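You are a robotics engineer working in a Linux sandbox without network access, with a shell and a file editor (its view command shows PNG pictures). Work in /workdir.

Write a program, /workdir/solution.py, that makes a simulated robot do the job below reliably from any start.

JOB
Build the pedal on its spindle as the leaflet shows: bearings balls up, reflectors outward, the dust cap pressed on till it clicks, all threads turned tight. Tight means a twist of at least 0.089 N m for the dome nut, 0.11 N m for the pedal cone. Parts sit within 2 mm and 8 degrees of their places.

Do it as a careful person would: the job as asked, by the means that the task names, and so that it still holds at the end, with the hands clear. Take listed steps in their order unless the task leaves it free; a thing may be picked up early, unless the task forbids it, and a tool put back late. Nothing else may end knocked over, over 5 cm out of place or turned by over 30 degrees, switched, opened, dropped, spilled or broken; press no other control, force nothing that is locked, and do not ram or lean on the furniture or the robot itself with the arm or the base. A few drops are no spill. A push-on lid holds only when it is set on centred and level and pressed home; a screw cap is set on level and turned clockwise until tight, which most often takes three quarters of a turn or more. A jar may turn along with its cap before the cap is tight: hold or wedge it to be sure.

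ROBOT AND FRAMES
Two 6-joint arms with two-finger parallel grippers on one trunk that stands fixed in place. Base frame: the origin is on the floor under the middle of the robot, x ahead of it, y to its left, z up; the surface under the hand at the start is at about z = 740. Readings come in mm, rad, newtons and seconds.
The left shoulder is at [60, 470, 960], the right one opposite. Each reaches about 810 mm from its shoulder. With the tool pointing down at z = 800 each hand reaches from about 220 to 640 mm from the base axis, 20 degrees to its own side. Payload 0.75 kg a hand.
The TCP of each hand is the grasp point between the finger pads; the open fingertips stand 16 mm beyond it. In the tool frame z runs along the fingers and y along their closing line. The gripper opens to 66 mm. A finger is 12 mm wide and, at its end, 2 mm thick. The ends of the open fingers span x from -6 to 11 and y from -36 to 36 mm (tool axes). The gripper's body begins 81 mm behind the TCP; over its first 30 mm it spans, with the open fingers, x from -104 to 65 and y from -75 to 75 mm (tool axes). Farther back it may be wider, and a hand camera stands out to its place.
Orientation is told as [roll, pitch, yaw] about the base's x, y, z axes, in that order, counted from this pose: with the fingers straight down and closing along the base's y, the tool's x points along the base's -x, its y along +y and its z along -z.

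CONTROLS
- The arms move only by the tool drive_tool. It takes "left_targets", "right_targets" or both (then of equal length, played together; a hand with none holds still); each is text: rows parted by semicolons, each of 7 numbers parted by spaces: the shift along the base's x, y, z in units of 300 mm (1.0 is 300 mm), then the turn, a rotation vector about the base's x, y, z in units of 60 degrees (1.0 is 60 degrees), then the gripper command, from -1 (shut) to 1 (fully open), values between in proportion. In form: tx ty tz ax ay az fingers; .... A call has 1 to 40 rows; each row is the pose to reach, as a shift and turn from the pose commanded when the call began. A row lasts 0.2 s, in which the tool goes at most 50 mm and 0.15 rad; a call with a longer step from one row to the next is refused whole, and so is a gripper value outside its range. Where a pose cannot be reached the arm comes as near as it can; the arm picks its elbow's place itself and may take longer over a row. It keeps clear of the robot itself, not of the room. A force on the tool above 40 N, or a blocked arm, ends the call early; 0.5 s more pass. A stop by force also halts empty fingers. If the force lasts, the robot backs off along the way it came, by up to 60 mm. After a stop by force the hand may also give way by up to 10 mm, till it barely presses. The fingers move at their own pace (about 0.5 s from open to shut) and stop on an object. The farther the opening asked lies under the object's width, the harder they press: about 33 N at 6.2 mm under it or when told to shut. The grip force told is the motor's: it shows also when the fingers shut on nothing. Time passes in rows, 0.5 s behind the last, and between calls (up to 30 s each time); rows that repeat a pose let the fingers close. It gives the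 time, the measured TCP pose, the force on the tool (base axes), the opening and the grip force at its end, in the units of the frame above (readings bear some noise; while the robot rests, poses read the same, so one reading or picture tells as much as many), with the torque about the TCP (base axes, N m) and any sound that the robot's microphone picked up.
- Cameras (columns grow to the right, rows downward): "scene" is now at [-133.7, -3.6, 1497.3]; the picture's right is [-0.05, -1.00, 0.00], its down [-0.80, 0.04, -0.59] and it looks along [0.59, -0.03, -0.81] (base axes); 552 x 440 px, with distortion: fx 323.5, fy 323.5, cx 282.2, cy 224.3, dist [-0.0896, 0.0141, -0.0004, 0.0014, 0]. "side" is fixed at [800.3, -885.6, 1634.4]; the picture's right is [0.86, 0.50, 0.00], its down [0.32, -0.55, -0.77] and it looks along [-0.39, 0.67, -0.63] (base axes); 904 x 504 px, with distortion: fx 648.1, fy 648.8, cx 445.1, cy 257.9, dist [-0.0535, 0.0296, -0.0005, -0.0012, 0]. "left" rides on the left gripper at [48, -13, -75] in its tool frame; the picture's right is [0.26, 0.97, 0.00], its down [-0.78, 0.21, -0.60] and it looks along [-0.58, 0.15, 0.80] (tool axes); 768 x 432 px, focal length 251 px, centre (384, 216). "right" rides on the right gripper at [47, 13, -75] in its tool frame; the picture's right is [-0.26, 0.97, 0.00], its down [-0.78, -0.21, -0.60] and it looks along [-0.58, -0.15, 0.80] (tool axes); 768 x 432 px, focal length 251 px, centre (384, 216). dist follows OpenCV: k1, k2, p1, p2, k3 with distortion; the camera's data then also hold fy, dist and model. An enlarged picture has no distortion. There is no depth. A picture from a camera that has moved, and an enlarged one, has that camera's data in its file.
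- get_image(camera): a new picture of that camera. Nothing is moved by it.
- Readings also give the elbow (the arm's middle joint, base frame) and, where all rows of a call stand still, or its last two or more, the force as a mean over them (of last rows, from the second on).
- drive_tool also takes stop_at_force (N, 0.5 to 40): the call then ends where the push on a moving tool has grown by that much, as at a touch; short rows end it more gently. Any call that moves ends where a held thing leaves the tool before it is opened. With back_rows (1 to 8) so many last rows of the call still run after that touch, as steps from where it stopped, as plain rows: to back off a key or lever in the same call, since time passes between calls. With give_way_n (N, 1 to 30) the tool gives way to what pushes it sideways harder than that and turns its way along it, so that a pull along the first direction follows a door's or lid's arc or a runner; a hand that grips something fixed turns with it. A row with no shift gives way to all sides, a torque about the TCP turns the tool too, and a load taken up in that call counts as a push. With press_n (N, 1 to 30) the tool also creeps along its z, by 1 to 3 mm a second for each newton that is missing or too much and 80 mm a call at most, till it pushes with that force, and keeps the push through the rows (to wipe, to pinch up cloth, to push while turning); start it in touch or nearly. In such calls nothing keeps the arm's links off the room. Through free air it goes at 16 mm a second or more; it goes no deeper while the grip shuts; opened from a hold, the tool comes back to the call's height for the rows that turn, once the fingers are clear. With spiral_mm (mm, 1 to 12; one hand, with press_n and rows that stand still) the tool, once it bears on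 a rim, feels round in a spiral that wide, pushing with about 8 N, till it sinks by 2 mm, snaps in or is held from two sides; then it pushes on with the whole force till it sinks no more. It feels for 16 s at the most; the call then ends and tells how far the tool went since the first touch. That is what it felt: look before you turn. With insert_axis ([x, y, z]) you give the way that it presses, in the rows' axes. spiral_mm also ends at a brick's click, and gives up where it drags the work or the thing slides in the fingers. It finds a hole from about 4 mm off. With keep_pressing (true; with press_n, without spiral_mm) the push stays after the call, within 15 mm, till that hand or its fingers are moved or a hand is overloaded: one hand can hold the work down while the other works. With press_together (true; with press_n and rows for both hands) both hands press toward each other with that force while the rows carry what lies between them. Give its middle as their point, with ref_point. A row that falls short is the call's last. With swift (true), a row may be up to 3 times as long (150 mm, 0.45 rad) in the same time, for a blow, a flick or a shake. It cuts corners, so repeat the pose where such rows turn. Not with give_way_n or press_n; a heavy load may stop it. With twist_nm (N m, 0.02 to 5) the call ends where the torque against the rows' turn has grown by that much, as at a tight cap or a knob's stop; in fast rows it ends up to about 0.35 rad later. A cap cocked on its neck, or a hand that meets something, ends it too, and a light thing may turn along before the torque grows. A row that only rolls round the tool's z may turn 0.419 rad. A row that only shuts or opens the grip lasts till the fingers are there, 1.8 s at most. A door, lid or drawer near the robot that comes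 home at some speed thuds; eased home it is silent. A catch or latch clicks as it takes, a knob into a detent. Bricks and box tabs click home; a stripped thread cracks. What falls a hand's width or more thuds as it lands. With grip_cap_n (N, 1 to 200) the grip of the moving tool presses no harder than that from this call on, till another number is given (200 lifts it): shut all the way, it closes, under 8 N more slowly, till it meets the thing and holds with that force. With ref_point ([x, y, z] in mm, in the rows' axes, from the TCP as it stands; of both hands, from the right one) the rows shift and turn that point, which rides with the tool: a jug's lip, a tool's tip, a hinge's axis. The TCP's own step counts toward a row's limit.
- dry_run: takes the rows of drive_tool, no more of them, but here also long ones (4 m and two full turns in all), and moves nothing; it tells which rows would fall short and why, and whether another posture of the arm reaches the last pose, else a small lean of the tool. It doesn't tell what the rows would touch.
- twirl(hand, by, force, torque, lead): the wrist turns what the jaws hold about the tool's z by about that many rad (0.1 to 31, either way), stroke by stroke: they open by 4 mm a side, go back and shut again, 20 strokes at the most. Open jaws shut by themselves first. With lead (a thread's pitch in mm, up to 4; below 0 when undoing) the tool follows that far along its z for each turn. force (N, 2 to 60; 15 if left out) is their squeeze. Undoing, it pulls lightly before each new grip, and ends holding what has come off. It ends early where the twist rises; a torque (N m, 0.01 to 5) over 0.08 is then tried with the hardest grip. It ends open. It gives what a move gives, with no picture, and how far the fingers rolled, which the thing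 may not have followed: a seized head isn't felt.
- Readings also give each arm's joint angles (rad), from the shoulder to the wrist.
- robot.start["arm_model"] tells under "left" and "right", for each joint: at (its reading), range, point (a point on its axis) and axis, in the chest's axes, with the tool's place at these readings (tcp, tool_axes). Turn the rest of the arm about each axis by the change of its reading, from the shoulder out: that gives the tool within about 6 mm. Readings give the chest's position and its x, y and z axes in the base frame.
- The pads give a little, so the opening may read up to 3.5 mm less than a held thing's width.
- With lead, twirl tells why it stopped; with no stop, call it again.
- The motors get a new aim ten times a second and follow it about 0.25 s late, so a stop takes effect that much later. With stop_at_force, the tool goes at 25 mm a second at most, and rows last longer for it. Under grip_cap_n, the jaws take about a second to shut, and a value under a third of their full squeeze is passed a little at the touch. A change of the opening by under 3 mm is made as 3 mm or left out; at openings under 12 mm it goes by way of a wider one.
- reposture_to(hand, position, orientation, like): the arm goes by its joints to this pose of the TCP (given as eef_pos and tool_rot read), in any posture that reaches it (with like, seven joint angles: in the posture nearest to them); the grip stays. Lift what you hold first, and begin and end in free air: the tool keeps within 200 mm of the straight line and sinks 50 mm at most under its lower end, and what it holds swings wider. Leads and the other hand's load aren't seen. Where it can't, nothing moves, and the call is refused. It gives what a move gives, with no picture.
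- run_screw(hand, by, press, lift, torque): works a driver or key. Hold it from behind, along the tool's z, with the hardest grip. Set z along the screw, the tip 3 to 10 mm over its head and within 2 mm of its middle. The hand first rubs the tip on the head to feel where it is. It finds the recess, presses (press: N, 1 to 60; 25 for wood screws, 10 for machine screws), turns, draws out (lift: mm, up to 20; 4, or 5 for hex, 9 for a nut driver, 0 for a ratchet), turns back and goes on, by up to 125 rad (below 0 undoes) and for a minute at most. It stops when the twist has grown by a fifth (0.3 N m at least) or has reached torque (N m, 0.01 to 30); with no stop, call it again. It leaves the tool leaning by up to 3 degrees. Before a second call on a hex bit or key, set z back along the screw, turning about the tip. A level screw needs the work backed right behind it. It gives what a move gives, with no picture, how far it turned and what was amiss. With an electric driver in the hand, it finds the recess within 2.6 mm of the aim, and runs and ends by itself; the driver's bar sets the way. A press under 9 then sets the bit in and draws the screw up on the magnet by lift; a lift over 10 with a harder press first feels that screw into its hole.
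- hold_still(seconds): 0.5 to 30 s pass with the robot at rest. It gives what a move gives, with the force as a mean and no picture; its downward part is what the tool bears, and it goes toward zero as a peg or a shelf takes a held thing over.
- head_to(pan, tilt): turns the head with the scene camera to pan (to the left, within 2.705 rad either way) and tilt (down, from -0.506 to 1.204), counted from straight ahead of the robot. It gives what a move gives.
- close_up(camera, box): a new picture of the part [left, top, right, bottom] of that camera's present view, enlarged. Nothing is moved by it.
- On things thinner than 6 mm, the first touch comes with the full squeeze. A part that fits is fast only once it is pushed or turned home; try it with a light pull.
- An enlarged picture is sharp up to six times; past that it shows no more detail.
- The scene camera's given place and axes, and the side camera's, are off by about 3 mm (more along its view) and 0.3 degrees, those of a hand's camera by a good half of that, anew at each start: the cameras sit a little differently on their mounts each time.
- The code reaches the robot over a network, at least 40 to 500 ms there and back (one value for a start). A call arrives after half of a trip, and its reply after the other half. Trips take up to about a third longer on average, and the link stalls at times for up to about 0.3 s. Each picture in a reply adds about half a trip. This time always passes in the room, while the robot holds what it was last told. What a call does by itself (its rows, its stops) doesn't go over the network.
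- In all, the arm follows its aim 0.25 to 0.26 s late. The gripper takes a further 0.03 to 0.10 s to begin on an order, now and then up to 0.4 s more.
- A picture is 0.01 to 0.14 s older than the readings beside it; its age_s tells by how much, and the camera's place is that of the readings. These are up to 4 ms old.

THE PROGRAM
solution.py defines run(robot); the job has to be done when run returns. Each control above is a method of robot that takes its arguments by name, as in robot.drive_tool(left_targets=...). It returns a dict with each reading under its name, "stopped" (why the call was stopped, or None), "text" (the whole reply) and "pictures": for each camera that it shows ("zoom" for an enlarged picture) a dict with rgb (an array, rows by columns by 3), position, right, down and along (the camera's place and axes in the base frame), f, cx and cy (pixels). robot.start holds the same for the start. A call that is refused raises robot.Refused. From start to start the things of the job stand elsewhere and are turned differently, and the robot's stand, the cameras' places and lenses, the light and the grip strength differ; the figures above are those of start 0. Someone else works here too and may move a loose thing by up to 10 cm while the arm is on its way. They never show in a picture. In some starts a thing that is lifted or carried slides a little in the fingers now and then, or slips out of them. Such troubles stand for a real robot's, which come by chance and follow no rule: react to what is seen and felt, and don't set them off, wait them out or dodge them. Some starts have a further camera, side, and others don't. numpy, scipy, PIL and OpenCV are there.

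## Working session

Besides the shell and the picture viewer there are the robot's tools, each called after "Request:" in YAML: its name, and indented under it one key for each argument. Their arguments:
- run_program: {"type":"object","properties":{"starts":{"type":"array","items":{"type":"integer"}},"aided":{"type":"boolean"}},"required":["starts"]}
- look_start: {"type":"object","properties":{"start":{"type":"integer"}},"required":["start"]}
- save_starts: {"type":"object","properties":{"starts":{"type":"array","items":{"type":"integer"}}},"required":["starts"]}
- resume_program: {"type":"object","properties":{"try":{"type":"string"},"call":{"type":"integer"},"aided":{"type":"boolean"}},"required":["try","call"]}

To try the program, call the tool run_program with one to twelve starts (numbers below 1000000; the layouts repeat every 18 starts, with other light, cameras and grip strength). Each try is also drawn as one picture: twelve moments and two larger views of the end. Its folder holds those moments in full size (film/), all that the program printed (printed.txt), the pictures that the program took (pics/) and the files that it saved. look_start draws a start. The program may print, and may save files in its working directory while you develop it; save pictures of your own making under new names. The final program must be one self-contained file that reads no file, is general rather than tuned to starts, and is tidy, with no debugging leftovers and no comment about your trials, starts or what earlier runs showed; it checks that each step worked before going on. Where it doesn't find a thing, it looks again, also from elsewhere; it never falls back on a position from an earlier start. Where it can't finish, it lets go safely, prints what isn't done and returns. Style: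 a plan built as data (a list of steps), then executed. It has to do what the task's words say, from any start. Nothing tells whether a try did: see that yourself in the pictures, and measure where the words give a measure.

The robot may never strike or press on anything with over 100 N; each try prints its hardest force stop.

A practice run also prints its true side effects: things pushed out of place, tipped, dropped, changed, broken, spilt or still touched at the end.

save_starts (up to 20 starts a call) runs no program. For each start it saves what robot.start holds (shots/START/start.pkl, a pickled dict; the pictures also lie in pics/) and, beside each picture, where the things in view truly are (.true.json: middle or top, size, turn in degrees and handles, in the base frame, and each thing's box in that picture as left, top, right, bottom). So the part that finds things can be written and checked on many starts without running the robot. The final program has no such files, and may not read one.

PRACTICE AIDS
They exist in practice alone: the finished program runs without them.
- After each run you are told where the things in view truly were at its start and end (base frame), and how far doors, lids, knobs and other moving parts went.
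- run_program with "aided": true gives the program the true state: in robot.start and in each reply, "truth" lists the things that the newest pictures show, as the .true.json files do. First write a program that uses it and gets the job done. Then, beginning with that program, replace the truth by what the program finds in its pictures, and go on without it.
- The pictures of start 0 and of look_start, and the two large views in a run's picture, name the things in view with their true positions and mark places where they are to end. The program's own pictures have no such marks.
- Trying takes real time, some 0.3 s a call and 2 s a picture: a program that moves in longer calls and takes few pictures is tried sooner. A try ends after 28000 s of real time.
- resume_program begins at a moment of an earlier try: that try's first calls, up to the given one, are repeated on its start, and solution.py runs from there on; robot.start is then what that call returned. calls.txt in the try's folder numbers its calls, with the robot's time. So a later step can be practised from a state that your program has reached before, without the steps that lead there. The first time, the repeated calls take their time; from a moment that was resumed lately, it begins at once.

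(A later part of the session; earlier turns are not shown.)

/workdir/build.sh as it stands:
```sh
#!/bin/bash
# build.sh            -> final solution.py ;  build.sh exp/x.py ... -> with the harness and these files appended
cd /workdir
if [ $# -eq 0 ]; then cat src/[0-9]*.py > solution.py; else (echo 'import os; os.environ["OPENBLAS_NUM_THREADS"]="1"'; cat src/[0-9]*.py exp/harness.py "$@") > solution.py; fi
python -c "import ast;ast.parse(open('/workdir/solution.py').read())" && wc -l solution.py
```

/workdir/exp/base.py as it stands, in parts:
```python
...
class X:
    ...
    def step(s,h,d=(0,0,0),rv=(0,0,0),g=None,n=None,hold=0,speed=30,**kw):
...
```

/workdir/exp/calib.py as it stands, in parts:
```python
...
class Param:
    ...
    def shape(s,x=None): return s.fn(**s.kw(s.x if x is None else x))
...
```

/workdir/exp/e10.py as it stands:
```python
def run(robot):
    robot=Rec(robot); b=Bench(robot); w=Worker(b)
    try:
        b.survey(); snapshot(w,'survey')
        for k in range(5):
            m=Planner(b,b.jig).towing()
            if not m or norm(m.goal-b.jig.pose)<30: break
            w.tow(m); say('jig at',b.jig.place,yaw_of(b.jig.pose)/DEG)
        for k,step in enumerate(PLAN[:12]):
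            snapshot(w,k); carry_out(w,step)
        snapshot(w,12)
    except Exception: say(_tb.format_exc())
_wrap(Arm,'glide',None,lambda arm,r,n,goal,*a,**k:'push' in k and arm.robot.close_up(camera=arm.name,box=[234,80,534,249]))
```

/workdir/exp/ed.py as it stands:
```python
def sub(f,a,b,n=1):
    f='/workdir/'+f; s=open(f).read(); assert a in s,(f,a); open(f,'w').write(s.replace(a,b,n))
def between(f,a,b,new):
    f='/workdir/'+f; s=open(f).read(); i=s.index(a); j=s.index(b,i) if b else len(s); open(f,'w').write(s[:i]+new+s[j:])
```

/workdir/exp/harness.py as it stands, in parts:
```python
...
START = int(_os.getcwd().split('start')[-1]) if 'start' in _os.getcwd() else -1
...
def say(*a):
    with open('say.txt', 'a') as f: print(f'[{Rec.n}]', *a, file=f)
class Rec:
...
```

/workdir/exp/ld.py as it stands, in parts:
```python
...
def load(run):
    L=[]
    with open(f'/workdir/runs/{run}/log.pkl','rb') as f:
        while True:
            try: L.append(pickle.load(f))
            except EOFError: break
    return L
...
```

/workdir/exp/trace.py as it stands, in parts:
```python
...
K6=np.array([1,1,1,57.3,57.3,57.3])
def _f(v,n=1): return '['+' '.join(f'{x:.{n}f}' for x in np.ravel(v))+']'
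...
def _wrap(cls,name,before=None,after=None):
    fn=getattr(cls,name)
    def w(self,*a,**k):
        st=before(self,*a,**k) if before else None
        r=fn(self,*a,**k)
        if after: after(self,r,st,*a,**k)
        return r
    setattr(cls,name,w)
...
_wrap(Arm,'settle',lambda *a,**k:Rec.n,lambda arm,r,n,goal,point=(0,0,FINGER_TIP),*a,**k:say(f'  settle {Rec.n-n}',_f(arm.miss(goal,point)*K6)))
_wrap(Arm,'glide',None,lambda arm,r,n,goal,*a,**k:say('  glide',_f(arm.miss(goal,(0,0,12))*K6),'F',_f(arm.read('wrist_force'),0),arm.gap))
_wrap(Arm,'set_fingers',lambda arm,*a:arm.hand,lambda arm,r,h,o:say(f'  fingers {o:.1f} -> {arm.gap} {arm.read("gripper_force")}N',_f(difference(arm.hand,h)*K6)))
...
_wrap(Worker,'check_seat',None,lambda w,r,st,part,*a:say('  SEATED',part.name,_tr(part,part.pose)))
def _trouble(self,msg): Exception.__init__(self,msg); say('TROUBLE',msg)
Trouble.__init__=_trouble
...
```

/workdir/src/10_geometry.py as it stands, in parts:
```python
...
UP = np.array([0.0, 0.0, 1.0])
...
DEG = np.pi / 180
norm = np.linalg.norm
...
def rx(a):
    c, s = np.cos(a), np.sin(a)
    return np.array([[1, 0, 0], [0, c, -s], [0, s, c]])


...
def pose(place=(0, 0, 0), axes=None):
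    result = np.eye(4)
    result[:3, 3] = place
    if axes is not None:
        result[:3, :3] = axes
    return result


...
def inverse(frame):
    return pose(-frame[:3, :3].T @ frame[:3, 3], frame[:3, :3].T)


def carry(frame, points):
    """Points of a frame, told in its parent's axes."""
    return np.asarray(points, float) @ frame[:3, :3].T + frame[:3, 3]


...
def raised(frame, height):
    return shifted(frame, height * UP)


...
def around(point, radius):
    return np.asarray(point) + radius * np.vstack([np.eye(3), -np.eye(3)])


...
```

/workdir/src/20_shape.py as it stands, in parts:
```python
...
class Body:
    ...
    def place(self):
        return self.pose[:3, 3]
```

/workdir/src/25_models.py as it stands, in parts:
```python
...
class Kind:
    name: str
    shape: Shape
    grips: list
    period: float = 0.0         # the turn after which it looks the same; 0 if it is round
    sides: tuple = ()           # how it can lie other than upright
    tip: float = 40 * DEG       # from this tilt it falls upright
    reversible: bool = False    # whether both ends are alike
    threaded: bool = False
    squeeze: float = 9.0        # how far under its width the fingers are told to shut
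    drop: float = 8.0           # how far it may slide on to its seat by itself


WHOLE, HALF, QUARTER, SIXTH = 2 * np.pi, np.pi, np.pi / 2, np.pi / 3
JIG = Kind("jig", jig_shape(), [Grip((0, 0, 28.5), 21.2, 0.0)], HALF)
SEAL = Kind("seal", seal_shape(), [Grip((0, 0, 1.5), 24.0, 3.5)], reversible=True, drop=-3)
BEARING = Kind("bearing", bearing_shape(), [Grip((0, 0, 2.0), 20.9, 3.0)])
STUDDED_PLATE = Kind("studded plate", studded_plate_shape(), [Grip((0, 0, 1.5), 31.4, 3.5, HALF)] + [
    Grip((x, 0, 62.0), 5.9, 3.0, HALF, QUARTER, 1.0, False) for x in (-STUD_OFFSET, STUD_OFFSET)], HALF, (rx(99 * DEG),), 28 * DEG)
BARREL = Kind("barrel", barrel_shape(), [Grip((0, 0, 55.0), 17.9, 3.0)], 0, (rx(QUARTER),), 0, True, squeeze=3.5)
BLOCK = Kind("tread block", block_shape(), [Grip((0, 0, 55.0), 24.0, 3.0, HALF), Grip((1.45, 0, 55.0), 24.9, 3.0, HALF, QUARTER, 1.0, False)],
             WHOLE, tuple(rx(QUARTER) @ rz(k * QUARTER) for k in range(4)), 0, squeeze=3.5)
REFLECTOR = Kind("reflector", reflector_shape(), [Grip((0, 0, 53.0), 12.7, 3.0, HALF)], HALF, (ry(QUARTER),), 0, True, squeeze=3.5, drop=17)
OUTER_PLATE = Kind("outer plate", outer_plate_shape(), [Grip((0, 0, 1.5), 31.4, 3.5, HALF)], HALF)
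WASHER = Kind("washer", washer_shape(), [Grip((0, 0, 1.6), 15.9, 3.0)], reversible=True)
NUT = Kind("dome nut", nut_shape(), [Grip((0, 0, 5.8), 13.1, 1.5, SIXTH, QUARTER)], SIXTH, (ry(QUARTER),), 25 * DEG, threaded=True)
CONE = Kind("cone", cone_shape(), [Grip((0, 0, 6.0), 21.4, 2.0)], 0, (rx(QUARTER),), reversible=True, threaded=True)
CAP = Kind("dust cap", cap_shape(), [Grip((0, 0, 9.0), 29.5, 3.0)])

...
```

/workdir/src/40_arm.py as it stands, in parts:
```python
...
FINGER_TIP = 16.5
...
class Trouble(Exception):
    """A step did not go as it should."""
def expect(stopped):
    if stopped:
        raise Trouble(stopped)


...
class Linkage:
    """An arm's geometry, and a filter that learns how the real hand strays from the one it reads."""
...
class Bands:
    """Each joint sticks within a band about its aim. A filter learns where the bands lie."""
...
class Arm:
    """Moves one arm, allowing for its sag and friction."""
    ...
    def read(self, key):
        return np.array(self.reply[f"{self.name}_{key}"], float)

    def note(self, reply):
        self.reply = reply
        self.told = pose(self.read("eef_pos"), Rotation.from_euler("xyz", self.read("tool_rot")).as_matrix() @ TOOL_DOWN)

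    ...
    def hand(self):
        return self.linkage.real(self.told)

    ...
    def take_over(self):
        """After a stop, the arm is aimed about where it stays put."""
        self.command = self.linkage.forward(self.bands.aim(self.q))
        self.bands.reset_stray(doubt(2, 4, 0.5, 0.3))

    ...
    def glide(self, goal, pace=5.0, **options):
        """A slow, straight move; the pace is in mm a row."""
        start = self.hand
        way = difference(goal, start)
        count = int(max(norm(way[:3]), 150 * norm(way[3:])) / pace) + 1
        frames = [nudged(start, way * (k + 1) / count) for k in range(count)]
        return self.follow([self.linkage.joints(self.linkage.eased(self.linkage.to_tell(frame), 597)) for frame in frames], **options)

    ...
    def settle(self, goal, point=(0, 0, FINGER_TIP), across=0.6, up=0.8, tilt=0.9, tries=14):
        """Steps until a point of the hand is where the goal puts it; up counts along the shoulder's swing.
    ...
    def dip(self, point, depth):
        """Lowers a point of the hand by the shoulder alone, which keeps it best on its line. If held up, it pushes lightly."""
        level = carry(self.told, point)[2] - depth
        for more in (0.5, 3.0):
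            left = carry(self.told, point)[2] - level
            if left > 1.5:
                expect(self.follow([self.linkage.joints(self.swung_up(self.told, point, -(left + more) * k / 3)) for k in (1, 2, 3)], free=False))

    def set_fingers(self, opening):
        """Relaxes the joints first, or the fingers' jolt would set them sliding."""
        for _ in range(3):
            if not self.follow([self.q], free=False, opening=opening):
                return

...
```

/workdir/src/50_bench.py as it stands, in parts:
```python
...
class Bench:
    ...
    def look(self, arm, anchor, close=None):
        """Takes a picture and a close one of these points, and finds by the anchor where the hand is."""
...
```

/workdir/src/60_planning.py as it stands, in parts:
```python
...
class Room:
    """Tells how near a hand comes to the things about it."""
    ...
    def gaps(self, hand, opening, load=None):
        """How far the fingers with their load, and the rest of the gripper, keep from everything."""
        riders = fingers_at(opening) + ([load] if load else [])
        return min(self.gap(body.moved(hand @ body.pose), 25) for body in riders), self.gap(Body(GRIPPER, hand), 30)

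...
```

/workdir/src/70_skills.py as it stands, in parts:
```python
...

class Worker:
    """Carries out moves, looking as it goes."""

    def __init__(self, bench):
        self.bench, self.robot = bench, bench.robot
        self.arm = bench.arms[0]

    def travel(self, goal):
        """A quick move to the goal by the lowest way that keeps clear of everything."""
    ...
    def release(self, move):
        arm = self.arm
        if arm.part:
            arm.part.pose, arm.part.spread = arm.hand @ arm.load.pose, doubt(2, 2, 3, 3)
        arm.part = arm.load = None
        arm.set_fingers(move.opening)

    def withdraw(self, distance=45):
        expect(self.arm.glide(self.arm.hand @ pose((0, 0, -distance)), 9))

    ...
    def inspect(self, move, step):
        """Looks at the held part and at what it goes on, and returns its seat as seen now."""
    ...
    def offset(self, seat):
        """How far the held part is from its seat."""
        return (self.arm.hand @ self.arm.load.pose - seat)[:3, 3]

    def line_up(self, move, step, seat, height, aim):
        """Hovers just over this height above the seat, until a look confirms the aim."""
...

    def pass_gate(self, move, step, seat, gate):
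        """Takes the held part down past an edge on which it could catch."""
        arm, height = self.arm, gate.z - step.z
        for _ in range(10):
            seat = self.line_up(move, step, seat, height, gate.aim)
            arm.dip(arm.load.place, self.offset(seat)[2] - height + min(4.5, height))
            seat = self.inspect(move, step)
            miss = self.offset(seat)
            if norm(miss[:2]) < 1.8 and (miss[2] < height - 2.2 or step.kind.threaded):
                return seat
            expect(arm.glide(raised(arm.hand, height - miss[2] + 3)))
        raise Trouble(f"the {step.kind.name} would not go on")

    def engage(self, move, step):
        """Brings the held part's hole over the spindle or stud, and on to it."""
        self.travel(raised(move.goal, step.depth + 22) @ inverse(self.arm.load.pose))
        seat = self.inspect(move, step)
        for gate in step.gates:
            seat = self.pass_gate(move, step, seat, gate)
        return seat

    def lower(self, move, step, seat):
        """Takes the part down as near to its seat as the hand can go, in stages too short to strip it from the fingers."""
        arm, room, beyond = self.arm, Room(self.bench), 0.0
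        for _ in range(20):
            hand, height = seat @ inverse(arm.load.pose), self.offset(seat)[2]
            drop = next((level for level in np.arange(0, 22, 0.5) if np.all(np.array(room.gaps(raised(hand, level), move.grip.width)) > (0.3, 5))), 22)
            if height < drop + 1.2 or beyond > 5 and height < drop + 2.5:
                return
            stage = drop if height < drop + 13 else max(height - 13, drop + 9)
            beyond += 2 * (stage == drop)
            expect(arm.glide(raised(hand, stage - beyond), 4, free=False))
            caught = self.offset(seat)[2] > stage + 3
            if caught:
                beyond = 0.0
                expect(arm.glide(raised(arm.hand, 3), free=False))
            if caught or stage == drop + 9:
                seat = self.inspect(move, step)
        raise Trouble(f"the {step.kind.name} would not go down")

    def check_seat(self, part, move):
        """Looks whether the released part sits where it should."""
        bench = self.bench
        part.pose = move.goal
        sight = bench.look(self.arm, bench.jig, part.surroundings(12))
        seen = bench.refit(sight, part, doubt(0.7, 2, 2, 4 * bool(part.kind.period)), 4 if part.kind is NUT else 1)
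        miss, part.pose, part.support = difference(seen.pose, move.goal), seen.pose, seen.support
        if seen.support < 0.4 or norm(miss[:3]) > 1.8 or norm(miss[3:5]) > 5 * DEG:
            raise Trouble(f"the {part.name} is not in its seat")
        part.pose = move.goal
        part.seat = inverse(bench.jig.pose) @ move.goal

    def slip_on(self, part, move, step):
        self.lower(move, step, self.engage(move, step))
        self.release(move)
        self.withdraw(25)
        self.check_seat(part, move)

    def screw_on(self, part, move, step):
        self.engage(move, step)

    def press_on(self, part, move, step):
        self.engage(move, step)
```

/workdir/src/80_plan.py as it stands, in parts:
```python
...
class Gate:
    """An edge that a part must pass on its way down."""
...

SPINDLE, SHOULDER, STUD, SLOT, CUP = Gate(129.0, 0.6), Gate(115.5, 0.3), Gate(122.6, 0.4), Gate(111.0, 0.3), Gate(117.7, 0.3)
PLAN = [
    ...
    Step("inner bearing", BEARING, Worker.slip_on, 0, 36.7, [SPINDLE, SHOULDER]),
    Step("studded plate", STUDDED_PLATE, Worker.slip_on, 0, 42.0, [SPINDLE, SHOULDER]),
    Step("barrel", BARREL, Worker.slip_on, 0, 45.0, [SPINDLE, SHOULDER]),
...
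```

Request:
resume_program:
  try: "023_start0"
  call: 148
  aided: true

```text
start 0: the program ran to its end; ended at 162 s after 5 calls; force stops 0; side effects: none; picture: runs/024_start0/film.png
truly, at the start (base frame, mm): pedal spindle middle [371.0, -68.0, 805.0], turned -86.0 degrees; blue seal middle [313.0, -188.0, 758.0], turned -95.0 degrees; pedal bearing middle [308.0, -245.0, 760.0], turned -95.0 degrees; studded end plate middle [484.0, 87.0, 789.0], turned -7.0 degrees; pedal barrel middle [431.0, 136.0, 782.0], turned 151.0 degrees; rubber tread block middle [378.0, 132.0, 782.0], turned 58.0 degrees; amber reflector middle [418.0, -334.0, 779.0], turned -95.0 degrees; rubber tread block middle [484.0, 163.0, 782.0], turned -27.0 degrees; amber reflector middle [413.0, -382.0, 779.0], turned -95.0 degrees; outer end plate middle [379.0, 280.0, 762.0], turned -99.0 degrees; pedal washer middle [303.0, -305.0, 759.0], turned -95.0 degrees; pedal washer middle [298.0, -359.0, 759.0], turned -95.0 degrees; pedal bearing middle [362.0, -305.0, 760.0], turned -95.0 degrees; dome nut middle [369.0, -272.0, 756.0], turned -50.0 degrees; dome nut middle [376.0, -228.0, 756.0], turned -180.0 degrees; pedal cone middle [358.0, -175.0, 753.0], turned 104.0 degrees
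truly, at the end (base frame, mm): pedal spindle middle [329.0, -28.0, 805.0], turned -86.0 degrees; blue seal middle [329.0, -28.0, 776.0], turned -120.0 degrees; pedal bearing middle [329.0, -29.0, 855.0], turned -86.0 degrees; studded end plate middle [484.0, 87.0, 789.0], turned -7.0 degrees; pedal barrel middle [431.0, 136.0, 782.0], turned 151.0 degrees; rubber tread block middle [378.0, 132.0, 782.0], turned 58.0 degrees; amber reflector middle [417.0, -335.0, 779.0], turned -95.0 degrees; rubber tread block middle [484.0, 163.0, 782.0], turned -27.0 degrees; amber reflector middle [413.0, -382.0, 779.0], turned -95.0 degrees; outer end plate middle [379.0, 280.0, 762.0], turned -99.0 degrees; pedal washer middle [302.0, -305.0, 759.0], turned -95.0 degrees; pedal washer middle [298.0, -360.0, 759.0], turned -95.0 degrees; pedal bearing middle [362.0, -305.0, 760.0], turned -95.0 degrees; dome nut middle [368.0, -272.0, 756.0], turned -50.0 degrees; dome nut middle [376.0, -228.0, 756.0], turned -180.0 degrees; pedal cone middle [357.0, -175.0, 753.0], turned 104.0 degrees
start [332.7 -30.4 865.7] [-3.2 -4.6  3.5] 19.2 [([329.0, -29.0, 856.0], 1), ([362.0, -305.0, 760.0], 0)] [([329.0, -28.0, 805.0], 0)]
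open [333.  -30.8 864.6] [1.7 3.1 4.3] 30.4 [([329.0, -29.0, 855.0], 1), ([362.0, -305.0, 760.0], 0)] [([329.0, -28.0, 805.0], 0)]
later [333.  -30.8 864.6] [1.7 3.1 4.3] 30.4 [([329.0, -29.0, 855.0], 1), ([362.0, -305.0, 760.0], 0)] [([329.0, -28.0, 805.0], 0)]
```

Request:
resume_program:
  try: "023_start10"
  call: 170
  aided: true

```text
start 10: the program ran to its end; ended at 214 s after 5 calls; force stops 0; side effects: none; picture: runs/025_start10/film.png
truly, at the start (base frame, mm): pedal spindle middle [436.0, 25.0, 805.0], turned -171.0 degrees; blue seal middle [356.0, -117.0, 758.0], turned -90.0 degrees; pedal bearing middle [356.0, -174.0, 760.0], turned -90.0 degrees; studded end plate middle [526.0, 374.0, 788.0], turned -23.0 degrees; pedal barrel middle [452.0, 294.0, 782.0], turned 147.0 degrees; rubber tread block middle [378.0, 271.0, 782.0], turned 97.0 degrees; amber reflector middle [473.0, -254.0, 779.0], turned -90.0 degrees; rubber tread block middle [429.0, 225.0, 782.0], turned 36.0 degrees; amber reflector middle [473.0, -302.0, 779.0], turned -90.0 degrees; outer end plate middle [368.0, 360.0, 762.0], turned -83.0 degrees; pedal washer middle [356.0, -234.0, 759.0], turned -90.0 degrees; pedal washer middle [356.0, -289.0, 759.0], turned -90.0 degrees; pedal bearing middle [415.0, -229.0, 760.0], turned -90.0 degrees; dome nut middle [462.0, -111.0, 756.0], turned -48.0 degrees; dome nut middle [415.0, -167.0, 756.0], turned -90.0 degrees; pedal cone middle [426.0, -297.0, 753.0], turned 16.0 degrees
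truly, at the end (base frame, mm): pedal spindle middle [335.0, -13.0, 805.0], turned -170.0 degrees; blue seal middle [335.0, -13.0, 776.0], turned -172.0 degrees; pedal bearing middle [335.0, -13.0, 858.0], turned -88.0 degrees; studded end plate middle [526.0, 374.0, 788.0], turned -23.0 degrees; pedal barrel middle [452.0, 294.0, 782.0], turned 147.0 degrees; rubber tread block middle [378.0, 271.0, 782.0], turned 97.0 degrees; amber reflector middle [473.0, -254.0, 779.0], turned -90.0 degrees; rubber tread block middle [429.0, 225.0, 782.0], turned 36.0 degrees; amber reflector middle [473.0, -302.0, 779.0], turned -90.0 degrees; outer end plate middle [368.0, 360.0, 762.0], turned -83.0 degrees; pedal washer middle [356.0, -235.0, 759.0], turned -90.0 degrees; pedal washer middle [356.0, -290.0, 759.0], turned -90.0 degrees; pedal bearing middle [415.0, -230.0, 760.0], turned -90.0 degrees; dome nut middle [461.0, -111.0, 756.0], turned -47.0 degrees; dome nut middle [414.0, -168.0, 756.0], turned -90.0 degrees; pedal cone middle [426.0, -298.0, 753.0], turned 17.0 degrees
start [332.7   0.4 870.4] [ -6.4 -11.4 -15.6] 18.9 [([335.0, -13.0, 858.0], 2), ([415.0, -230.0, 760.0], 0)] [([335.0, -13.0, 805.0], 0)]
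open [333.4   1.4 873.2] [ 1.4  0.8 -5.9] 29.9 [([335.0, -13.0, 858.0], 2), ([415.0, -230.0, 760.0], 0)] [([335.0, -13.0, 805.0], 0)]
later [333.4   1.4 873.2] [ 1.4  0.8 -5.9] 29.9 [([335.0, -13.0, 858.0], 2), ([415.0, -230.0, 760.0], 0)] [([335.0, -13.0, 805.0], 0)]
```

```bash
cd /workdir && ls runs/024_start0/pics runs/025_start10/pics | head -30; python3 - <<'EOF'
import cv2,glob,numpy as np
ims=[]
for r in ('024_start0','025_start10'):
    f=sorted(glob.glob(f'runs/{r}/pics/*zoom*.png'))[-1]; im=cv2.imread(f); h,w=im.shape[:2]
    ims.append(cv2.resize(im[h//2-130:h//2+130,w//2-130:w//2+130],None,fx=2.6,fy=2.6,interpolation=cv2.INTER_CUBIC))
cv2.imwrite('v/a.png',np.hstack(ims))
EOF
```

```text
runs/024_start0/pics:
173_zoom.json
173_zoom.png
174_zoom.json
174_zoom.png
176_zoom.json
176_zoom.png
179_zoom.json
179_zoom.png

runs/025_start10/pics:
199_zoom.json
199_zoom.png
200_zoom.json
200_zoom.png
202_zoom.json
202_zoom.png
204_zoom.json
204_zoom.png
```

View /workdir/v/a.png

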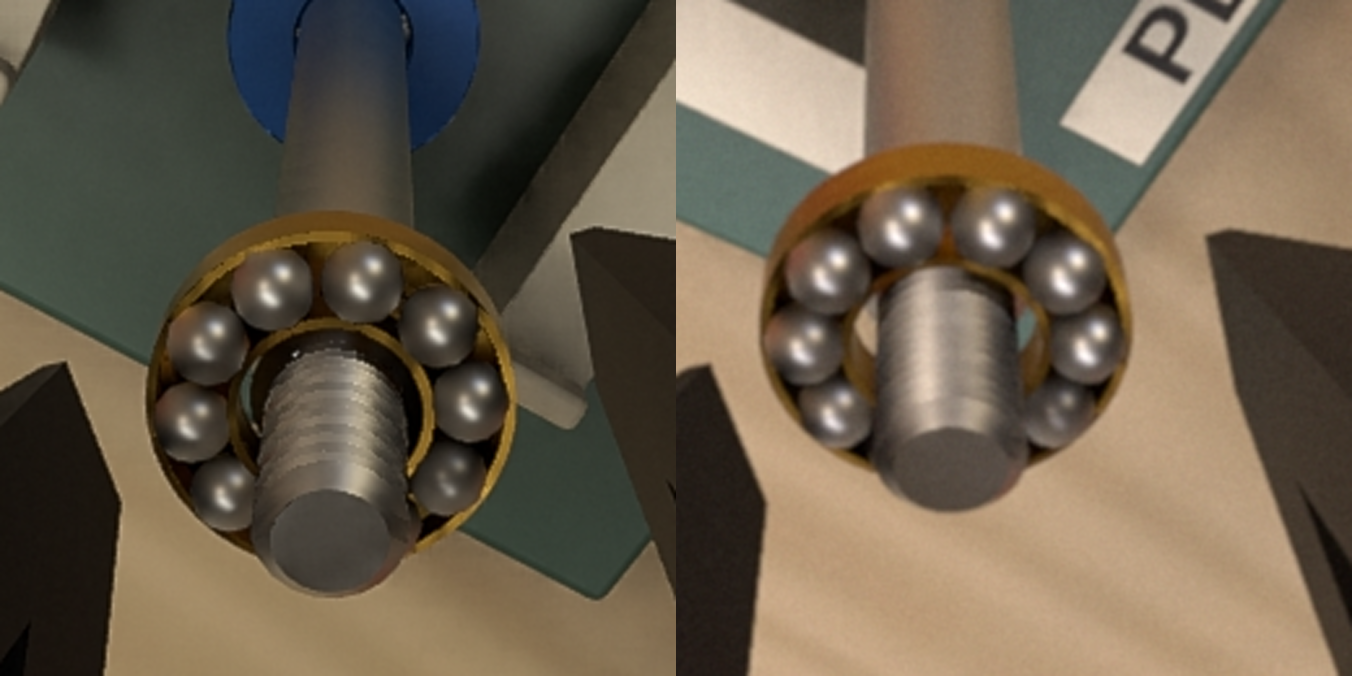

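```bash
cd /workdir && cat > exp/e11.py <<'EOF'
def tr(name): return [(t['centre'],t['tilt'],t['yaw']) for t in Rec.truth if name in t['name']][:1]
def bare(robot):
    name=min(('left','right'),key=lambda n:robot.start[n+'_eef_pos'][2])
    arm=Arm.__new__(Arm); arm.robot=robot; arm.name=name; arm.linkage=Linkage((60,470 if name=='left' else -470,960)); arm.bands=Bands(arm.linkage); arm.note(robot.start); arm.take_over(); arm.opening=12
    return arm
def run(robot):
    robot=Rec(robot); arm=bare(robot)
    def show(tag):
        robot.close_up(camera=arm.name,box=[284,100,484,213]); r=arm.reply
        print(tag,arm.read('eef_pos'),arm.read('wrist_force'),arm.gap,tr('bearing'),r['stopped'], [l for l in r['text'].split('\n') if 'sound' in l or 'click' in l])
    show('start'); h=arm.hand
    if START==10:
        for z in (2,4,7,10,14,18):
            arm.glide(raised(h,z),2,free=False); show(z)
            if arm.hand[2,3]>h[2,3]+5: break
        arm.set_fingers(30); show('open'); robot.hold_still(seconds=1); show('later')
    else:
        arm.set_fingers(30); arm.glide(raised(h,9)); arm.settle(raised(h,9)); arm.set_fingers(13); show('up')
        for z in (4,0,-4,-8,-12,-16,-20,-25,-30,-35,-40): arm.glide(raised(h,z),6,free=False); show(z)
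EOF
./build.sh exp/e11.py
```

```text
2029 solution.py
```

Request:
resume_program:
  try: "023_start0"
  call: 148
  aided: true

```text
start 0: the program ran to its end; ended at 186 s after 32 calls; force stops 0; side effects: pedal bearing is still touched; picture: runs/026_start0/film.png
truly, at the start (base frame, mm): pedal spindle middle [371.0, -68.0, 805.0], turned -86.0 degrees; blue seal middle [313.0, -188.0, 758.0], turned -95.0 degrees; pedal bearing middle [308.0, -245.0, 760.0], turned -95.0 degrees; studded end plate middle [484.0, 87.0, 789.0], turned -7.0 degrees; pedal barrel middle [431.0, 136.0, 782.0], turned 151.0 degrees; rubber tread block middle [378.0, 132.0, 782.0], turned 58.0 degrees; amber reflector middle [418.0, -334.0, 779.0], turned -95.0 degrees; rubber tread block middle [484.0, 163.0, 782.0], turned -27.0 degrees; amber reflector middle [413.0, -382.0, 779.0], turned -95.0 degrees; outer end plate middle [379.0, 280.0, 762.0], turned -99.0 degrees; pedal washer middle [303.0, -305.0, 759.0], turned -95.0 degrees; pedal washer middle [298.0, -359.0, 759.0], turned -95.0 degrees; pedal bearing middle [362.0, -305.0, 760.0], turned -95.0 degrees; dome nut middle [369.0, -272.0, 756.0], turned -50.0 degrees; dome nut middle [376.0, -228.0, 756.0], turned -180.0 degrees; pedal cone middle [358.0, -175.0, 753.0], turned 104.0 degrees
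truly, at the end (base frame, mm): pedal spindle middle [329.0, -28.0, 805.0], turned -86.0 degrees; blue seal middle [329.0, -28.0, 776.0], turned -120.0 degrees; pedal bearing middle [329.0, -28.0, 829.0], turned -85.0 degrees; studded end plate middle [484.0, 87.0, 789.0], turned -7.0 degrees; pedal barrel middle [431.0, 136.0, 782.0], turned 151.0 degrees; rubber tread block middle [378.0, 132.0, 782.0], turned 58.0 degrees; amber reflector middle [417.0, -335.0, 779.0], turned -95.0 degrees; rubber tread block middle [484.0, 163.0, 782.0], turned -27.0 degrees; amber reflector middle [413.0, -382.0, 779.0], turned -95.0 degrees; outer end plate middle [379.0, 280.0, 762.0], turned -99.0 degrees; pedal washer middle [302.0, -305.0, 759.0], turned -95.0 degrees; pedal washer middle [298.0, -360.0, 759.0], turned -95.0 degrees; pedal bearing middle [362.0, -305.0, 760.0], turned -95.0 degrees; dome nut middle [368.0, -272.0, 756.0], turned -50.0 degrees; dome nut middle [376.0, -228.0, 756.0], turned -180.0 degrees; pedal cone middle [357.0, -175.0, 753.0], turned 104.0 degrees
start [332.8 -30.4 865.9] [-4.2 -4.6  3.7] 19.2 [([329.0, -29.0, 856.0], 1, -86.0)] None []
up [332.8 -30.7 874.8] [5.2 9.5 1.3] 13.3 [([329.0, -29.0, 855.0], 1, -86.0)] None []
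4 [333.1 -29.8 872.9] [ -9.5 -15.4   6.2] 13.3 [([329.0, -28.0, 855.0], 1, -86.0)] None []
0 [333.6 -29.2 871.8] [ 3.2  3.2 14.7] 13.3 [([329.0, -28.0, 854.0], 1, -86.0)] None []
-4 [333.6 -29.4 871.2] [-2.1 -2.6 15.6] 13.3 [([329.0, -28.0, 853.0], 1, -86.0)] None []
-8 [333.6 -29.3 871. ] [-1.3 -3.3 21.2] 13.3 [([329.0, -28.0, 853.0], 1, -86.0)] None []
-12 [333.6 -29.4 868.4] [ 1.1 -0.3 23.7] 13.3 [([329.0, -28.0, 851.0], 1, -86.0)] None []
-16 [333.7 -29.3 868.3] [-4.  -8.5 25. ] 13.3 [([329.0, -28.0, 851.0], 1, -86.0)] None []
-20 [333.9 -29.1 867.5] [-5.3 -9.8 28.6] 13.3 [([329.0, -28.0, 850.0], 1, -86.0)] None []
-25 [334.  -29.3 860.8] [ -7.8 -16.   24.2] 13.3 [([329.0, -28.0, 843.0], 1, -86.0)] None []
-30 [333.9 -29.6 857.7] [-4.9 -9.8 28.3] 13.3 [([329.0, -28.0, 840.0], 1, -86.0)] None []
-35 [334.2 -28.9 849.8] [-12.6 -19.6  22.9] 13.6 [([329.0, -28.0, 832.0], 1, -85.0)] None []
-40 [334.3 -29.1 846.8] [ -7.5 -12.2  26.5] 13.3 [([329.0, -28.0, 829.0], 1, -85.0)] None []
```

Request:
resume_program:
  try: "023_start10"
  call: 170
  aided: true

```text
start 10: the program ran to its end; ended at 223 s after 15 calls; force stops 0; side effects: none; picture: runs/027_start10/film.png
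truly, at the start (base frame, mm): pedal spindle middle [436.0, 25.0, 805.0], turned -171.0 degrees; blue seal middle [356.0, -117.0, 758.0], turned -90.0 degrees; pedal bearing middle [356.0, -174.0, 760.0], turned -90.0 degrees; studded end plate middle [526.0, 374.0, 788.0], turned -23.0 degrees; pedal barrel middle [452.0, 294.0, 782.0], turned 147.0 degrees; rubber tread block middle [378.0, 271.0, 782.0], turned 97.0 degrees; amber reflector middle [473.0, -254.0, 779.0], turned -90.0 degrees; rubber tread block middle [429.0, 225.0, 782.0], turned 36.0 degrees; amber reflector middle [473.0, -302.0, 779.0], turned -90.0 degrees; outer end plate middle [368.0, 360.0, 762.0], turned -83.0 degrees; pedal washer middle [356.0, -234.0, 759.0], turned -90.0 degrees; pedal washer middle [356.0, -289.0, 759.0], turned -90.0 degrees; pedal bearing middle [415.0, -229.0, 760.0], turned -90.0 degrees; dome nut middle [462.0, -111.0, 756.0], turned -48.0 degrees; dome nut middle [415.0, -167.0, 756.0], turned -90.0 degrees; pedal cone middle [426.0, -297.0, 753.0], turned 16.0 degrees
truly, at the end (base frame, mm): pedal spindle middle [335.0, -13.0, 805.0], turned -170.0 degrees; blue seal middle [335.0, -13.0, 776.0], turned -172.0 degrees; pedal bearing middle [335.0, -13.0, 865.0], turned -88.0 degrees; studded end plate middle [526.0, 374.0, 788.0], turned -23.0 degrees; pedal barrel middle [452.0, 294.0, 782.0], turned 147.0 degrees; rubber tread block middle [378.0, 271.0, 782.0], turned 97.0 degrees; amber reflector middle [473.0, -254.0, 779.0], turned -90.0 degrees; rubber tread block middle [429.0, 225.0, 782.0], turned 36.0 degrees; amber reflector middle [473.0, -302.0, 779.0], turned -90.0 degrees; outer end plate middle [368.0, 360.0, 762.0], turned -83.0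 degrees; pedal washer middle [356.0, -235.0, 759.0], turned -90.0 degrees; pedal washer middle [356.0, -290.0, 759.0], turned -90.0 degrees; pedal bearing middle [415.0, -230.0, 760.0], turned -90.0 degrees; dome nut middle [461.0, -111.0, 756.0], turned -47.0 degrees; dome nut middle [414.0, -168.0, 756.0], turned -90.0 degrees; pedal cone middle [426.0, -298.0, 753.0], turned 17.0 degrees
start [332.9   0.6 870.4] [ -6.8 -12.  -15.3] 18.9 [([335.0, -13.0, 858.0], 2, -88.0)] None []
2 [332.9   0.3 871.2] [ -1.3  -1.1 -20.9] 18.9 [([335.0, -13.0, 859.0], 2, -88.0)] None []
4 [333.    0.5 873.3] [ -1.8  -3.4 -20.8] 18.9 [([335.0, -13.0, 861.0], 1, -88.0)] None []
7 [333.    0.5 873.8] [ 10.6  16.1 -15.8] 18.9 [([335.0, -13.0, 862.0], 1, -88.0)] None []
10 [333.1  -0.2 874.4] [  8.1  13.4 -17.4] 18.9 [([335.0, -14.0, 862.0], 1, -88.0)] None []
14 [333.  -0. 877.] [  7.5  13.9 -18.7] 18.9 [([335.0, -13.0, 865.0], 1, -88.0)] None []
open [333.9   1.5 881.7] [ 3.3  3.9 -4.2] 29.9 [([335.0, -13.0, 865.0], 1, -88.0)] None []
later [333.9   1.5 881.7] [ 3.3  3.9 -4.2] 29.9 [([335.0, -13.0, 865.0], 1, -88.0)] None []
```

```bash
cd /workdir
cat src/60_planning.py
```

```text
# ---------------------------------------------------------------- planning moves

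PLAY = 8.0      # the fingers open this much wider than a part


class Room:
    """Tells how near a hand comes to the things about it."""

    def __init__(self, bench, *without):
        self.ground, self.bodies = bench.ground, bench.bodies(*without)
        self.clouds = [body.cloud for body in self.bodies]
        self.boxes = np.array([(cloud.min(0), cloud.max(0)) for cloud in self.clouds])

    def gap(self, mover, enough):
        corners = mover.corners
        gap = min(enough, corners[:, 2].min() - TABLE)
        low, high = corners.min(0) - gap, corners.max(0) + gap
        for k in np.flatnonzero(np.all((self.boxes[:, 0] < high) & (self.boxes[:, 1] > low), axis=1)):
            near = self.clouds[k][np.all((self.clouds[k] > low) & (self.clouds[k] < high), axis=1)]
            gap = min(gap, self.bodies[k].gap(corners).min(), mover.gap(near).min(initial=gap))
        return gap

    def gaps(self, hand, opening, load=None):
        """How far the fingers with their load, and the rest of the gripper, keep from everything."""
        riders = fingers_at(opening) + ([load] if load else [])
        return min(self.gap(body.moved(hand @ body.pose), 25) for body in riders), self.gap(Body(GRIPPER, hand), 30)

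    def sunk(self, hand, opening):
        """How far the hand must rise for its fingertips to clear the ground as they shut."""
        tips = carry(hand, [(x, y, FINGER_TIP) for x in (-2, 9) for half in (opening / 2 + 2, (opening - PLAY) / 2) for y in (-half, half)])
        return max(0, (self.ground.height(tips) + 0.4 - tips[:, 2]).max())


@dataclass(eq=False)
class Move:
    """An arm takes a part and brings it to a goal."""
    grip: Grip
    hold: np.ndarray            # the hand in the part's axes
    pitch: float                # of the fingers against the part's axis
    arm: Arm = None
    goal: np.ndarray = None
    cost: float = 0.0
    final: bool = False         # whether the goal is on the pedal

    @property
    def opening(self):
        return self.grip.width + PLAY


@cache
def holds(kind):
    """The moves, as yet without arm or goal, in which the hand itself clears the part."""
    found = []
    for grip, pitch in itertools.product(kind.grips, np.arange(-100, 101, 10) * DEG):
        pad = (0.5 if kind.threaded and not pitch else 3.5 + 3 * np.sin(2 * pitch), 0, 12.5)
        for yaw in grip.phase + np.arange(0, WHOLE - 0.01, grip.period or 15 * DEG):
            hold = pose(grip.point, tool_axes(yaw, pitch)) @ inverse(pose(pad))
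            cloud = carry(inverse(hold), kind.shape.cloud)
            if GRIPPER.gap(cloud).min() > 3 and all(finger.gap(cloud).min() > 1.5 for finger in fingers_at(grip.width + PLAY)):
                found.append(Move(grip, hold, pitch))
    return found


def slant(hand):
    """A cost for a hand that leans, above all with its camera low."""
    return 2.5 * np.arccos(min(1, -hand[2, 2])) ** 2 + 2 * min(0, hand[2, 0]) ** 2


def cheapest(moves, risk):
    """The move whose cost and risk are least together, or None. Risks take time to reckon."""
    best = None
    for move in sorted(moves, key=lambda option: option.cost):
        if move.cost >= (best.cost - 0.3 if best else np.inf):
            break
        move.cost += risk(move)
        if move.cost < (best.cost if best else np.inf):
            best = move
    return best


class Planner:
    """Chooses the arm, the hold and the goal for one part."""

    def __init__(self, bench, part):
        self.bench, self.part, self.kind, self.room = bench, part, part.kind, Room(bench, part)
        self.known = {}

    def remembered(self, function, hand, *more):
        key = (function, np.int32(np.round(hand * 20)).tobytes(), more)
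            self.known[key] = function(hand, *more)

    def effort(self, arm, hand):
        return self.remembered(arm.linkage.strain, hand) + slant(hand)

    def risk(self, hands, opening):
        """A cost for the tightest of these poses. A fingertip may just touch what is under it."""
        worst = 0
        for hand in hands:
            fingers, gripper = self.remembered(self.room.gaps, raised(hand, 2), opening)
            if fingers < 0.8 or gripper < 5:
                return np.inf
            worst = max(worst, 5 * np.exp(-fingers / 0.8) * (fingers < 2.3) + 6 * np.exp(-gripper / 6))
        wider = self.remembered(self.room.gaps, raised(hands[0], 2), opening + 5)[0]
        return worst + 0.4 * max(0, 2 - wider)

    def risk_on_table(self, move, frame):
        hand = frame @ move.hold
        return self.risk([hand @ pose((0, 0, -back)) for back in (0, 20, 45, 70)] + [raised(hand, 35)], move.opening)

    def takings(self, frame):
        """The moves, as yet without a goal, that take the part from this pose."""
        for move in holds(self.kind):
            hand = frame @ move.hold
            short = self.room.sunk(hand, move.opening) / -hand[2, 2] if hand[2, 2] < -0.4 else np.inf
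            for arm in self.bench.arms if short <= move.grip.slack else []:
                cost = self.effort(arm, hand) + move.grip.cost + 0.2 * short
                if cost < np.inf:
                    yield replace(move, hold=move.hold @ pose((0, 0, -short)), arm=arm, cost=cost)

    def fitting(self, frame, seat, depth):
        """The best move from this pose straight on to the seat, which lies so deep under its entry."""
        period = 0 if self.kind.threaded else self.kind.period
        goals = [seat @ upright(0, 0, 0, yaw) for yaw in np.arange(0, WHOLE - 0.01, period or 30 * DEG)]
        moves = [replace(move, goal=goal, final=True, cost=move.cost + 1.5 * self.effort(move.arm, raised(goal @ move.hold, depth + 6)))
                 for move in self.takings(frame) if move.grip.fits and abs(move.pitch) < (0.01 if self.kind.threaded else 1.3) for goal in goals]

        def risk(move):
            hands = [raised(move.goal @ move.hold, height) for height in (min(depth, self.kind.drop), 8 + depth / 2, 8 + depth)]
            return self.risk_on_table(move, frame) + self.risk(hands, move.opening)

        return cheapest(moves, risk)

    def free_spots(self, count=8):
        """Places well apart where the part may be put down, those that both arms reach best first."""
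        radius = norm(self.kind.shape.corners[:, :2], axis=1).max()
        spots = np.mgrid[240:640:12, -450:450:12, TABLE:TABLE + 1].reshape(3, -1).T
        clear = KDTree(np.vstack(self.room.clouds)[:, :2]).query(spots[:, :2])[0] - radius
        spots = spots[(clear > 20) & (clear < 70) & (self.bench.foreign.query(spots)[0] > radius + 45)]
        farthest = np.max([norm(spots - arm.linkage.shoulder, axis=1) for arm in self.bench.arms], axis=0)
        chosen = []
        for spot in spots[np.argsort(farthest + 0.5 * norm(spots - self.part.place, axis=1))]:
            if len(chosen) < count and all(norm(spot - other) > 70 for other in chosen):
                chosen.append(spot)
        return chosen

    def put_at(self, move, spot, axes, onward):
        """The move with a goal on the table."""
        goal = self.remembered(self.resting, pose(spot, axes))
        effort = self.effort(move.arm, goal @ move.hold)
        drop = self.room.sunk(goal @ move.hold, move.opening) if effort < np.inf else 0
        return replace(move, goal=raised(goal, drop), final=False, cost=move.cost + effort + onward + 0.2 * drop)

    def resting(self, frame):
        return self.room.ground.rested(self.kind.shape, frame[:3, :3], frame[None, :3, 3])[0]

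    def standings(self, moves, onward):
        """These moves, with goals at which the part is left upright; onward lists spots and their costs."""
        for move, (spot, cost), azimuth in itertools.product(moves, onward, np.arange(12) * WHOLE / 12):
            tilt = np.clip(move.pitch - np.clip(move.pitch, -0.35, 0.35), -self.kind.tip, self.kind.tip)
            yield self.put_at(move, spot, tool_axes(azimuth, move.pitch - tilt) @ move.hold[:3, :3].T, cost + tilt ** 2)

    def safe_takings(self, frame):
        """The best taking for each arm, grip and pitch."""
        groups = {}
        for move in self.takings(frame):
            groups.setdefault((move.arm, move.grip, move.pitch), []).append(move)
        return list(filter(None, (cheapest(group, lambda move: self.risk_on_table(move, frame)) for group in groups.values())))

    def next_move(self, seat, depth):
        """Straight on to the pedal if that can be done well, else to a better place on the table."""
        frame = self.part.pose
        direct = self.fitting(frame, seat, depth)
        if direct and direct.cost < 7:
            return direct
        spots, takings = self.free_spots(), self.safe_takings(frame)
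        sequels = [(spot, self.fitting(self.resting(pose(spot)), seat, depth)) for spot in spots]
        onward = [(spot, sequel.cost + 2) for spot, sequel in sequels if sequel]
        relay = cheapest(self.standings(takings, onward), lambda move: self.risk_on_table(move, move.goal))
        if not direct and not relay:
            raise Trouble(f"no way to take the {self.part.name} was found")
        return min(filter(None, (direct, relay)), key=lambda move: move.cost)

    def towing(self):
        """A straight slide of the jig to where the arms work better on it, or None."""
        jig, arms = self.part, self.bench.arms
        ways = np.mgrid[-250:101:10, -200:201:10, 0:1].reshape(3, -1).T.astype(float)
        studs = carry(jig.pose, [(-STUD_OFFSET, 0, 0), (STUD_OFFSET, 0, 0)]) + ways[:, None]
        left, right = (np.maximum(norm((studs - arm.linkage.shoulder)[..., :2], axis=2).max(1) - 560, 0) for arm in arms)
        costs = np.minimum(4 * right + 0.6 * left, 4 * left + 0.6 * right + 50) + 0.1 * norm(ways, axis=1) + 25 * ways.any(1)
        base = jig.cloud[jig.cloud[:, 2] < TABLE + 1][::2, :2]
        things = KDTree(np.vstack(self.room.clouds)[:, :2])
        at_first = things.query(base)[0].min()
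        for way in ways[np.argsort(costs)]:
            length = norm(way)
            if not length:
                return None
            if self.bench.foreign.query(np.c_[base + way[:2], np.full(len(base), TABLE)])[0].min() > 15 and all(
                    things.query(base + way[:2] * gone / length)[0].min() > min(16, at_first - 1 + gone / 15) for gone in np.arange(length, 0, -12)):
                goal = shifted(jig.pose, way)
                moves = [replace(move, goal=goal, cost=move.cost + self.effort(move.arm, goal @ move.hold)
                                 - 3 * abs((goal @ move.hold)[:3, 1] @ way) / length) for move in self.takings(jig.pose)]
                move = cheapest(moves, lambda option: self.risk_on_table(option, jig.pose) + self.risk_on_table(option, option.goal))
                if move:
                    return move
        return None
```

```bash
cd /workdir/exp && cat > /tmp/e.py <<'EOF'
from ed import *
f='../src/70_skills.py'
between(f,'    def pass_gate(','    def check_seat(','''    def pass_gate(self, move, step, seat, gate):
        """Takes the held part down past an edge on which it could catch, or until it is found to sit tight."""
        arm, height = self.arm, gate.z - step.z
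        for _ in range(10):
            seat = self.line_up(move, step, seat, height, gate.aim)
            arm.dip(arm.load.place, self.offset(seat)[2] - height + min(4.5, height))
            seat = self.inspect(move, step)
            miss = self.offset(seat)
            if norm(miss[:2]) < 1.8 and (miss[2] < height - 2.2 or step.kind.threaded):
                return seat
            expect(arm.glide(raised(arm.hand, 6), free=False))
            if self.offset(seat)[2] < miss[2] + 3:
                return seat
        raise Trouble(f"the {step.kind.name} would not go on")

    def descend(self, seat, level):
        """Lowers the held part to this height over its seat, in stages too short to strip it from the fingers.

        Tells whether it got there.
        """
        arm = self.arm
        for _ in range(12):
            stage = max(self.offset(seat)[2] - 10, level)
            expect(arm.glide(raised(seat, stage) @ inverse(arm.load.pose), 4, free=False))
            if stage == level or self.offset(seat)[2] > stage + 6:
                break
        return self.offset(seat)[2] < level + 6

    def engage(self, move, step):
        """Brings the held part's hole over the spindle or stud, and on to it."""
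        self.travel(raised(move.goal, step.depth + 22) @ inverse(self.arm.load.pose))
        seat = self.pass_gate(move, step, self.inspect(move, step), step.gates[0])
        for gate in step.gates[1:]:
            level = gate.z - step.z + 6
            if self.offset(seat)[2] > level + 6:
                if not self.descend(seat, level):
                    break
                seat = self.inspect(move, step)
            seat = self.pass_gate(move, step, seat, gate)
        return seat

    def push_down(self, goal, firmness):
        """Takes the hand straight down to the goal, pushing harder while it is held up, and there adds this many N."""
        arm, force = self.arm, 0.0
        for _ in range(30):
            height = (arm.hand - goal)[2, 3]
            stage, last = max(height - 9, -1), height < 1 or force == HARDEST_PUSH
            stopped = arm.glide(raised(goal, stage), 4, free=False, push=-min(force + firmness * last, HARDEST_PUSH) * UP)
            reached = (arm.hand - goal)[2, 3]
            if stopped or height < 1 or last and reached > height - 0.5:
                return
            force = np.clip(force + np.clip(0.7 * (reached - stage - 0.5), -5, 5) + 2 * (stage < 0), 0, HARDEST_PUSH)

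    def tamp(self, part, move, seat):
        """Presses the released part home with the fingertips."""
        arm, (top, opening) = self.arm, part.kind.top
        hand = seat @ move.hold
        edge = (3.5 - 5 * np.clip(12 * hand[2, 0], -1, 1), 0, FINGER_TIP)
        goal = pose(carry(seat, (0, 0, top)), hand[:3, :3]) @ inverse(pose(edge))
        above = raised(goal, max(0, part.place[2] - seat[2, 3]) + 5)
        expect(arm.glide(raised(arm.hand, (above - arm.hand)[2, 3])))
        self.bench.look(arm, self.bench.jig, around(carry(above, edge), 25))
        arm.settle(above, edge, across=0.7, up=2)
        arm.set_fingers(opening)
        self.push_down(goal, 8)
        expect(arm.glide(raised(goal, 8), free=False, opening=move.opening))

''')
between(f,'    def slip_on(','    def screw_on(','''    def slip_on(self, part, move, step):
        seat, room = self.engage(move, step), Room(self.bench)
        hand = seat @ inverse(self.arm.load.pose)
        clear = (level for level in np.arange(0, 22, 0.5) if np.all(np.array(room.gaps(raised(hand, level), move.grip.width)) > (0.3, 5)))
        self.descend(seat, next(clear, 22))
        self.release(move)
        self.tamp(part, move, seat)
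        self.withdraw(20)
        self.check_seat(part, move)

''')
sub(f,'class Worker:','HARDEST_PUSH = 27.0\n\n\nclass Worker:')
f='../src/25_models.py'
sub(f,'''    drop: float = 8.0           # how far it may slide on to its seat by itself
''','''    drop: float = 8.0           # how far above its seat it may be let go
    top: tuple = None           # the height at which the fingertips press it home, and their opening
''')
sub(f,'reversible=True, drop=-3)','reversible=True, drop=-3, top=(3.0, 13.5))')
sub(f,'20.9, 3.0)])','20.9, 3.0)], top=(5.2, 13.0))')
sub(f,'(rx(99 * DEG),), 28 * DEG)','(rx(99 * DEG),), 28 * DEG, top=(3.0, 16.0))')
sub(f,'0, True, squeeze=3.5)','0, True, squeeze=3.5, top=(66.0, 13.0))')
sub(f,'for k in range(4)), 0, squeeze=3.5)','for k in range(4)), 0, squeeze=3.5, top=(66.0, 14.0))')
sub(f,'squeeze=3.5, drop=17)','squeeze=3.5, drop=17, top=(60.0, 3.0))')
sub(f,'31.4, 3.5, HALF)], HALF)','31.4, 3.5, HALF)], HALF, top=(6.7, 20.0))')
sub(f,'15.9, 3.0)], reversible=True)','15.9, 3.0)], reversible=True, top=(1.6, 9.5))')
sub(f,'29.5, 3.0)])','29.5, 3.0)], top=(19.0, 12.5))')
f='../src/80_plan.py'
sub(f,'SPINDLE, SHOULDER, STUD, SLOT, CUP = Gate(129.0, 0.6), Gate(115.5, 0.3), Gate(122.6, 0.4), Gate(111.0, 0.3), Gate(117.7, 0.3)','SPINDLE, SHOULDER, LIPS = Gate(129.0, 0.6), Gate(115.5, 0.3), Gate(46.7, 0.5)\nSTUD, SLOT, CUP = Gate(122.6, 0.4), Gate(111.0, 0.3), Gate(117.7, 0.3)')
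sub(f,'42.0, [SPINDLE, SHOULDER])','42.0, [SPINDLE, SHOULDER, LIPS])')
f='trace.py'
sub(f,"""_f(arm.read('wrist_force'),0),arm.gap))""","""_f(arm.read('wrist_force'),0),arm.gap,*([f"push {-k['push'][2]:.0f} z {carry(arm.hand,(3.5,0,16.5))[2]-740:.1f}"] if 'push' in k else [])))""")
sub(f,"def _trouble(","""_wrap(Worker,'push_down',None,lambda w,r,st,goal,*a:say('  NOTE pushed',_f(w.arm.miss(goal,(0,0,16))*K6),_f(w.arm.read('wrist_force'),0)))
def _trouble(""")
EOF
python3 /tmp/e.py 2>&1 || (cp /tmp/e.py ./_e.py && python3 _e.py); cat ed.py; cd .. && ./build.sh exp/trace.py exp/e10.py
```

```text
Traceback (most recent call last):
  File "/tmp/e.py", line 1, in <module>
    from ed import *
ModuleNotFoundError: No module named 'ed'
def sub(f,a,b,n=1):
    f='/workdir/'+f; s=open(f).read(); assert a in s,(f,a); open(f,'w').write(s.replace(a,b,n))
def between(f,a,b,new):
    f='/workdir/'+f; s=open(f).read(); i=s.index(a); j=s.index(b,i) if b else len(s); open(f,'w').write(s[:i]+new+s[j:])
2089 solution.pyTraceback (most recent call last):
  File "/workdir/exp/_e.py", line 3, in <module>
    between(f,'    def pass_gate(','    def check_seat(','''    def pass_gate(self, move, step, seat, gate):
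    ~~~~~~~^^^^^^^^^^^^^^^^^^^^^^^^^^^^^^^^^^^^^^^^^^^^^^^^^^^^^^^^^^^^^^^^^^^^^^^^^^^^^^^^^^^^^^^^^^^^^^^^^
            """Takes the held part down past an edge on which it could catch, or until it is found to sit tight."""
            ^^^^^^^^^^^^^^^^^^^^^^^^^^^^^^^^^^^^^^^^^^^^^^^^^^^^^^^^^^^^^^^^^^^^^^^^^^^^^^^^^^^^^^^^^^^^^^^^^^^^^^^
    ...<64 lines>...
    
    
    ''')
    ^^^^
  File "/workdir/exp/ed.py", line 4, in between
    f='/workdir/'+f; s=open(f).read(); i=s.index(a); j=s.index(b,i) if b else len(s); open(f,'w').write(s[:i]+new+s[j:])
                       ~~~~^^^
FileNotFoundError: [Errno 2] No such file or directory: '/workdir/../src/70_skills.py'
```

```bash
cd /workdir && rm exp/_e.py && sed -i "s#'../src/#'src/#; s#f='trace.py'#f='exp/trace.py'#" /tmp/e.py && cp exp/ed.py ed.py && PYTHONPATH=. python3 /tmp/e.py && ./build.sh exp/trace.py exp/e10.py
```

```text
2126 solution.py
```

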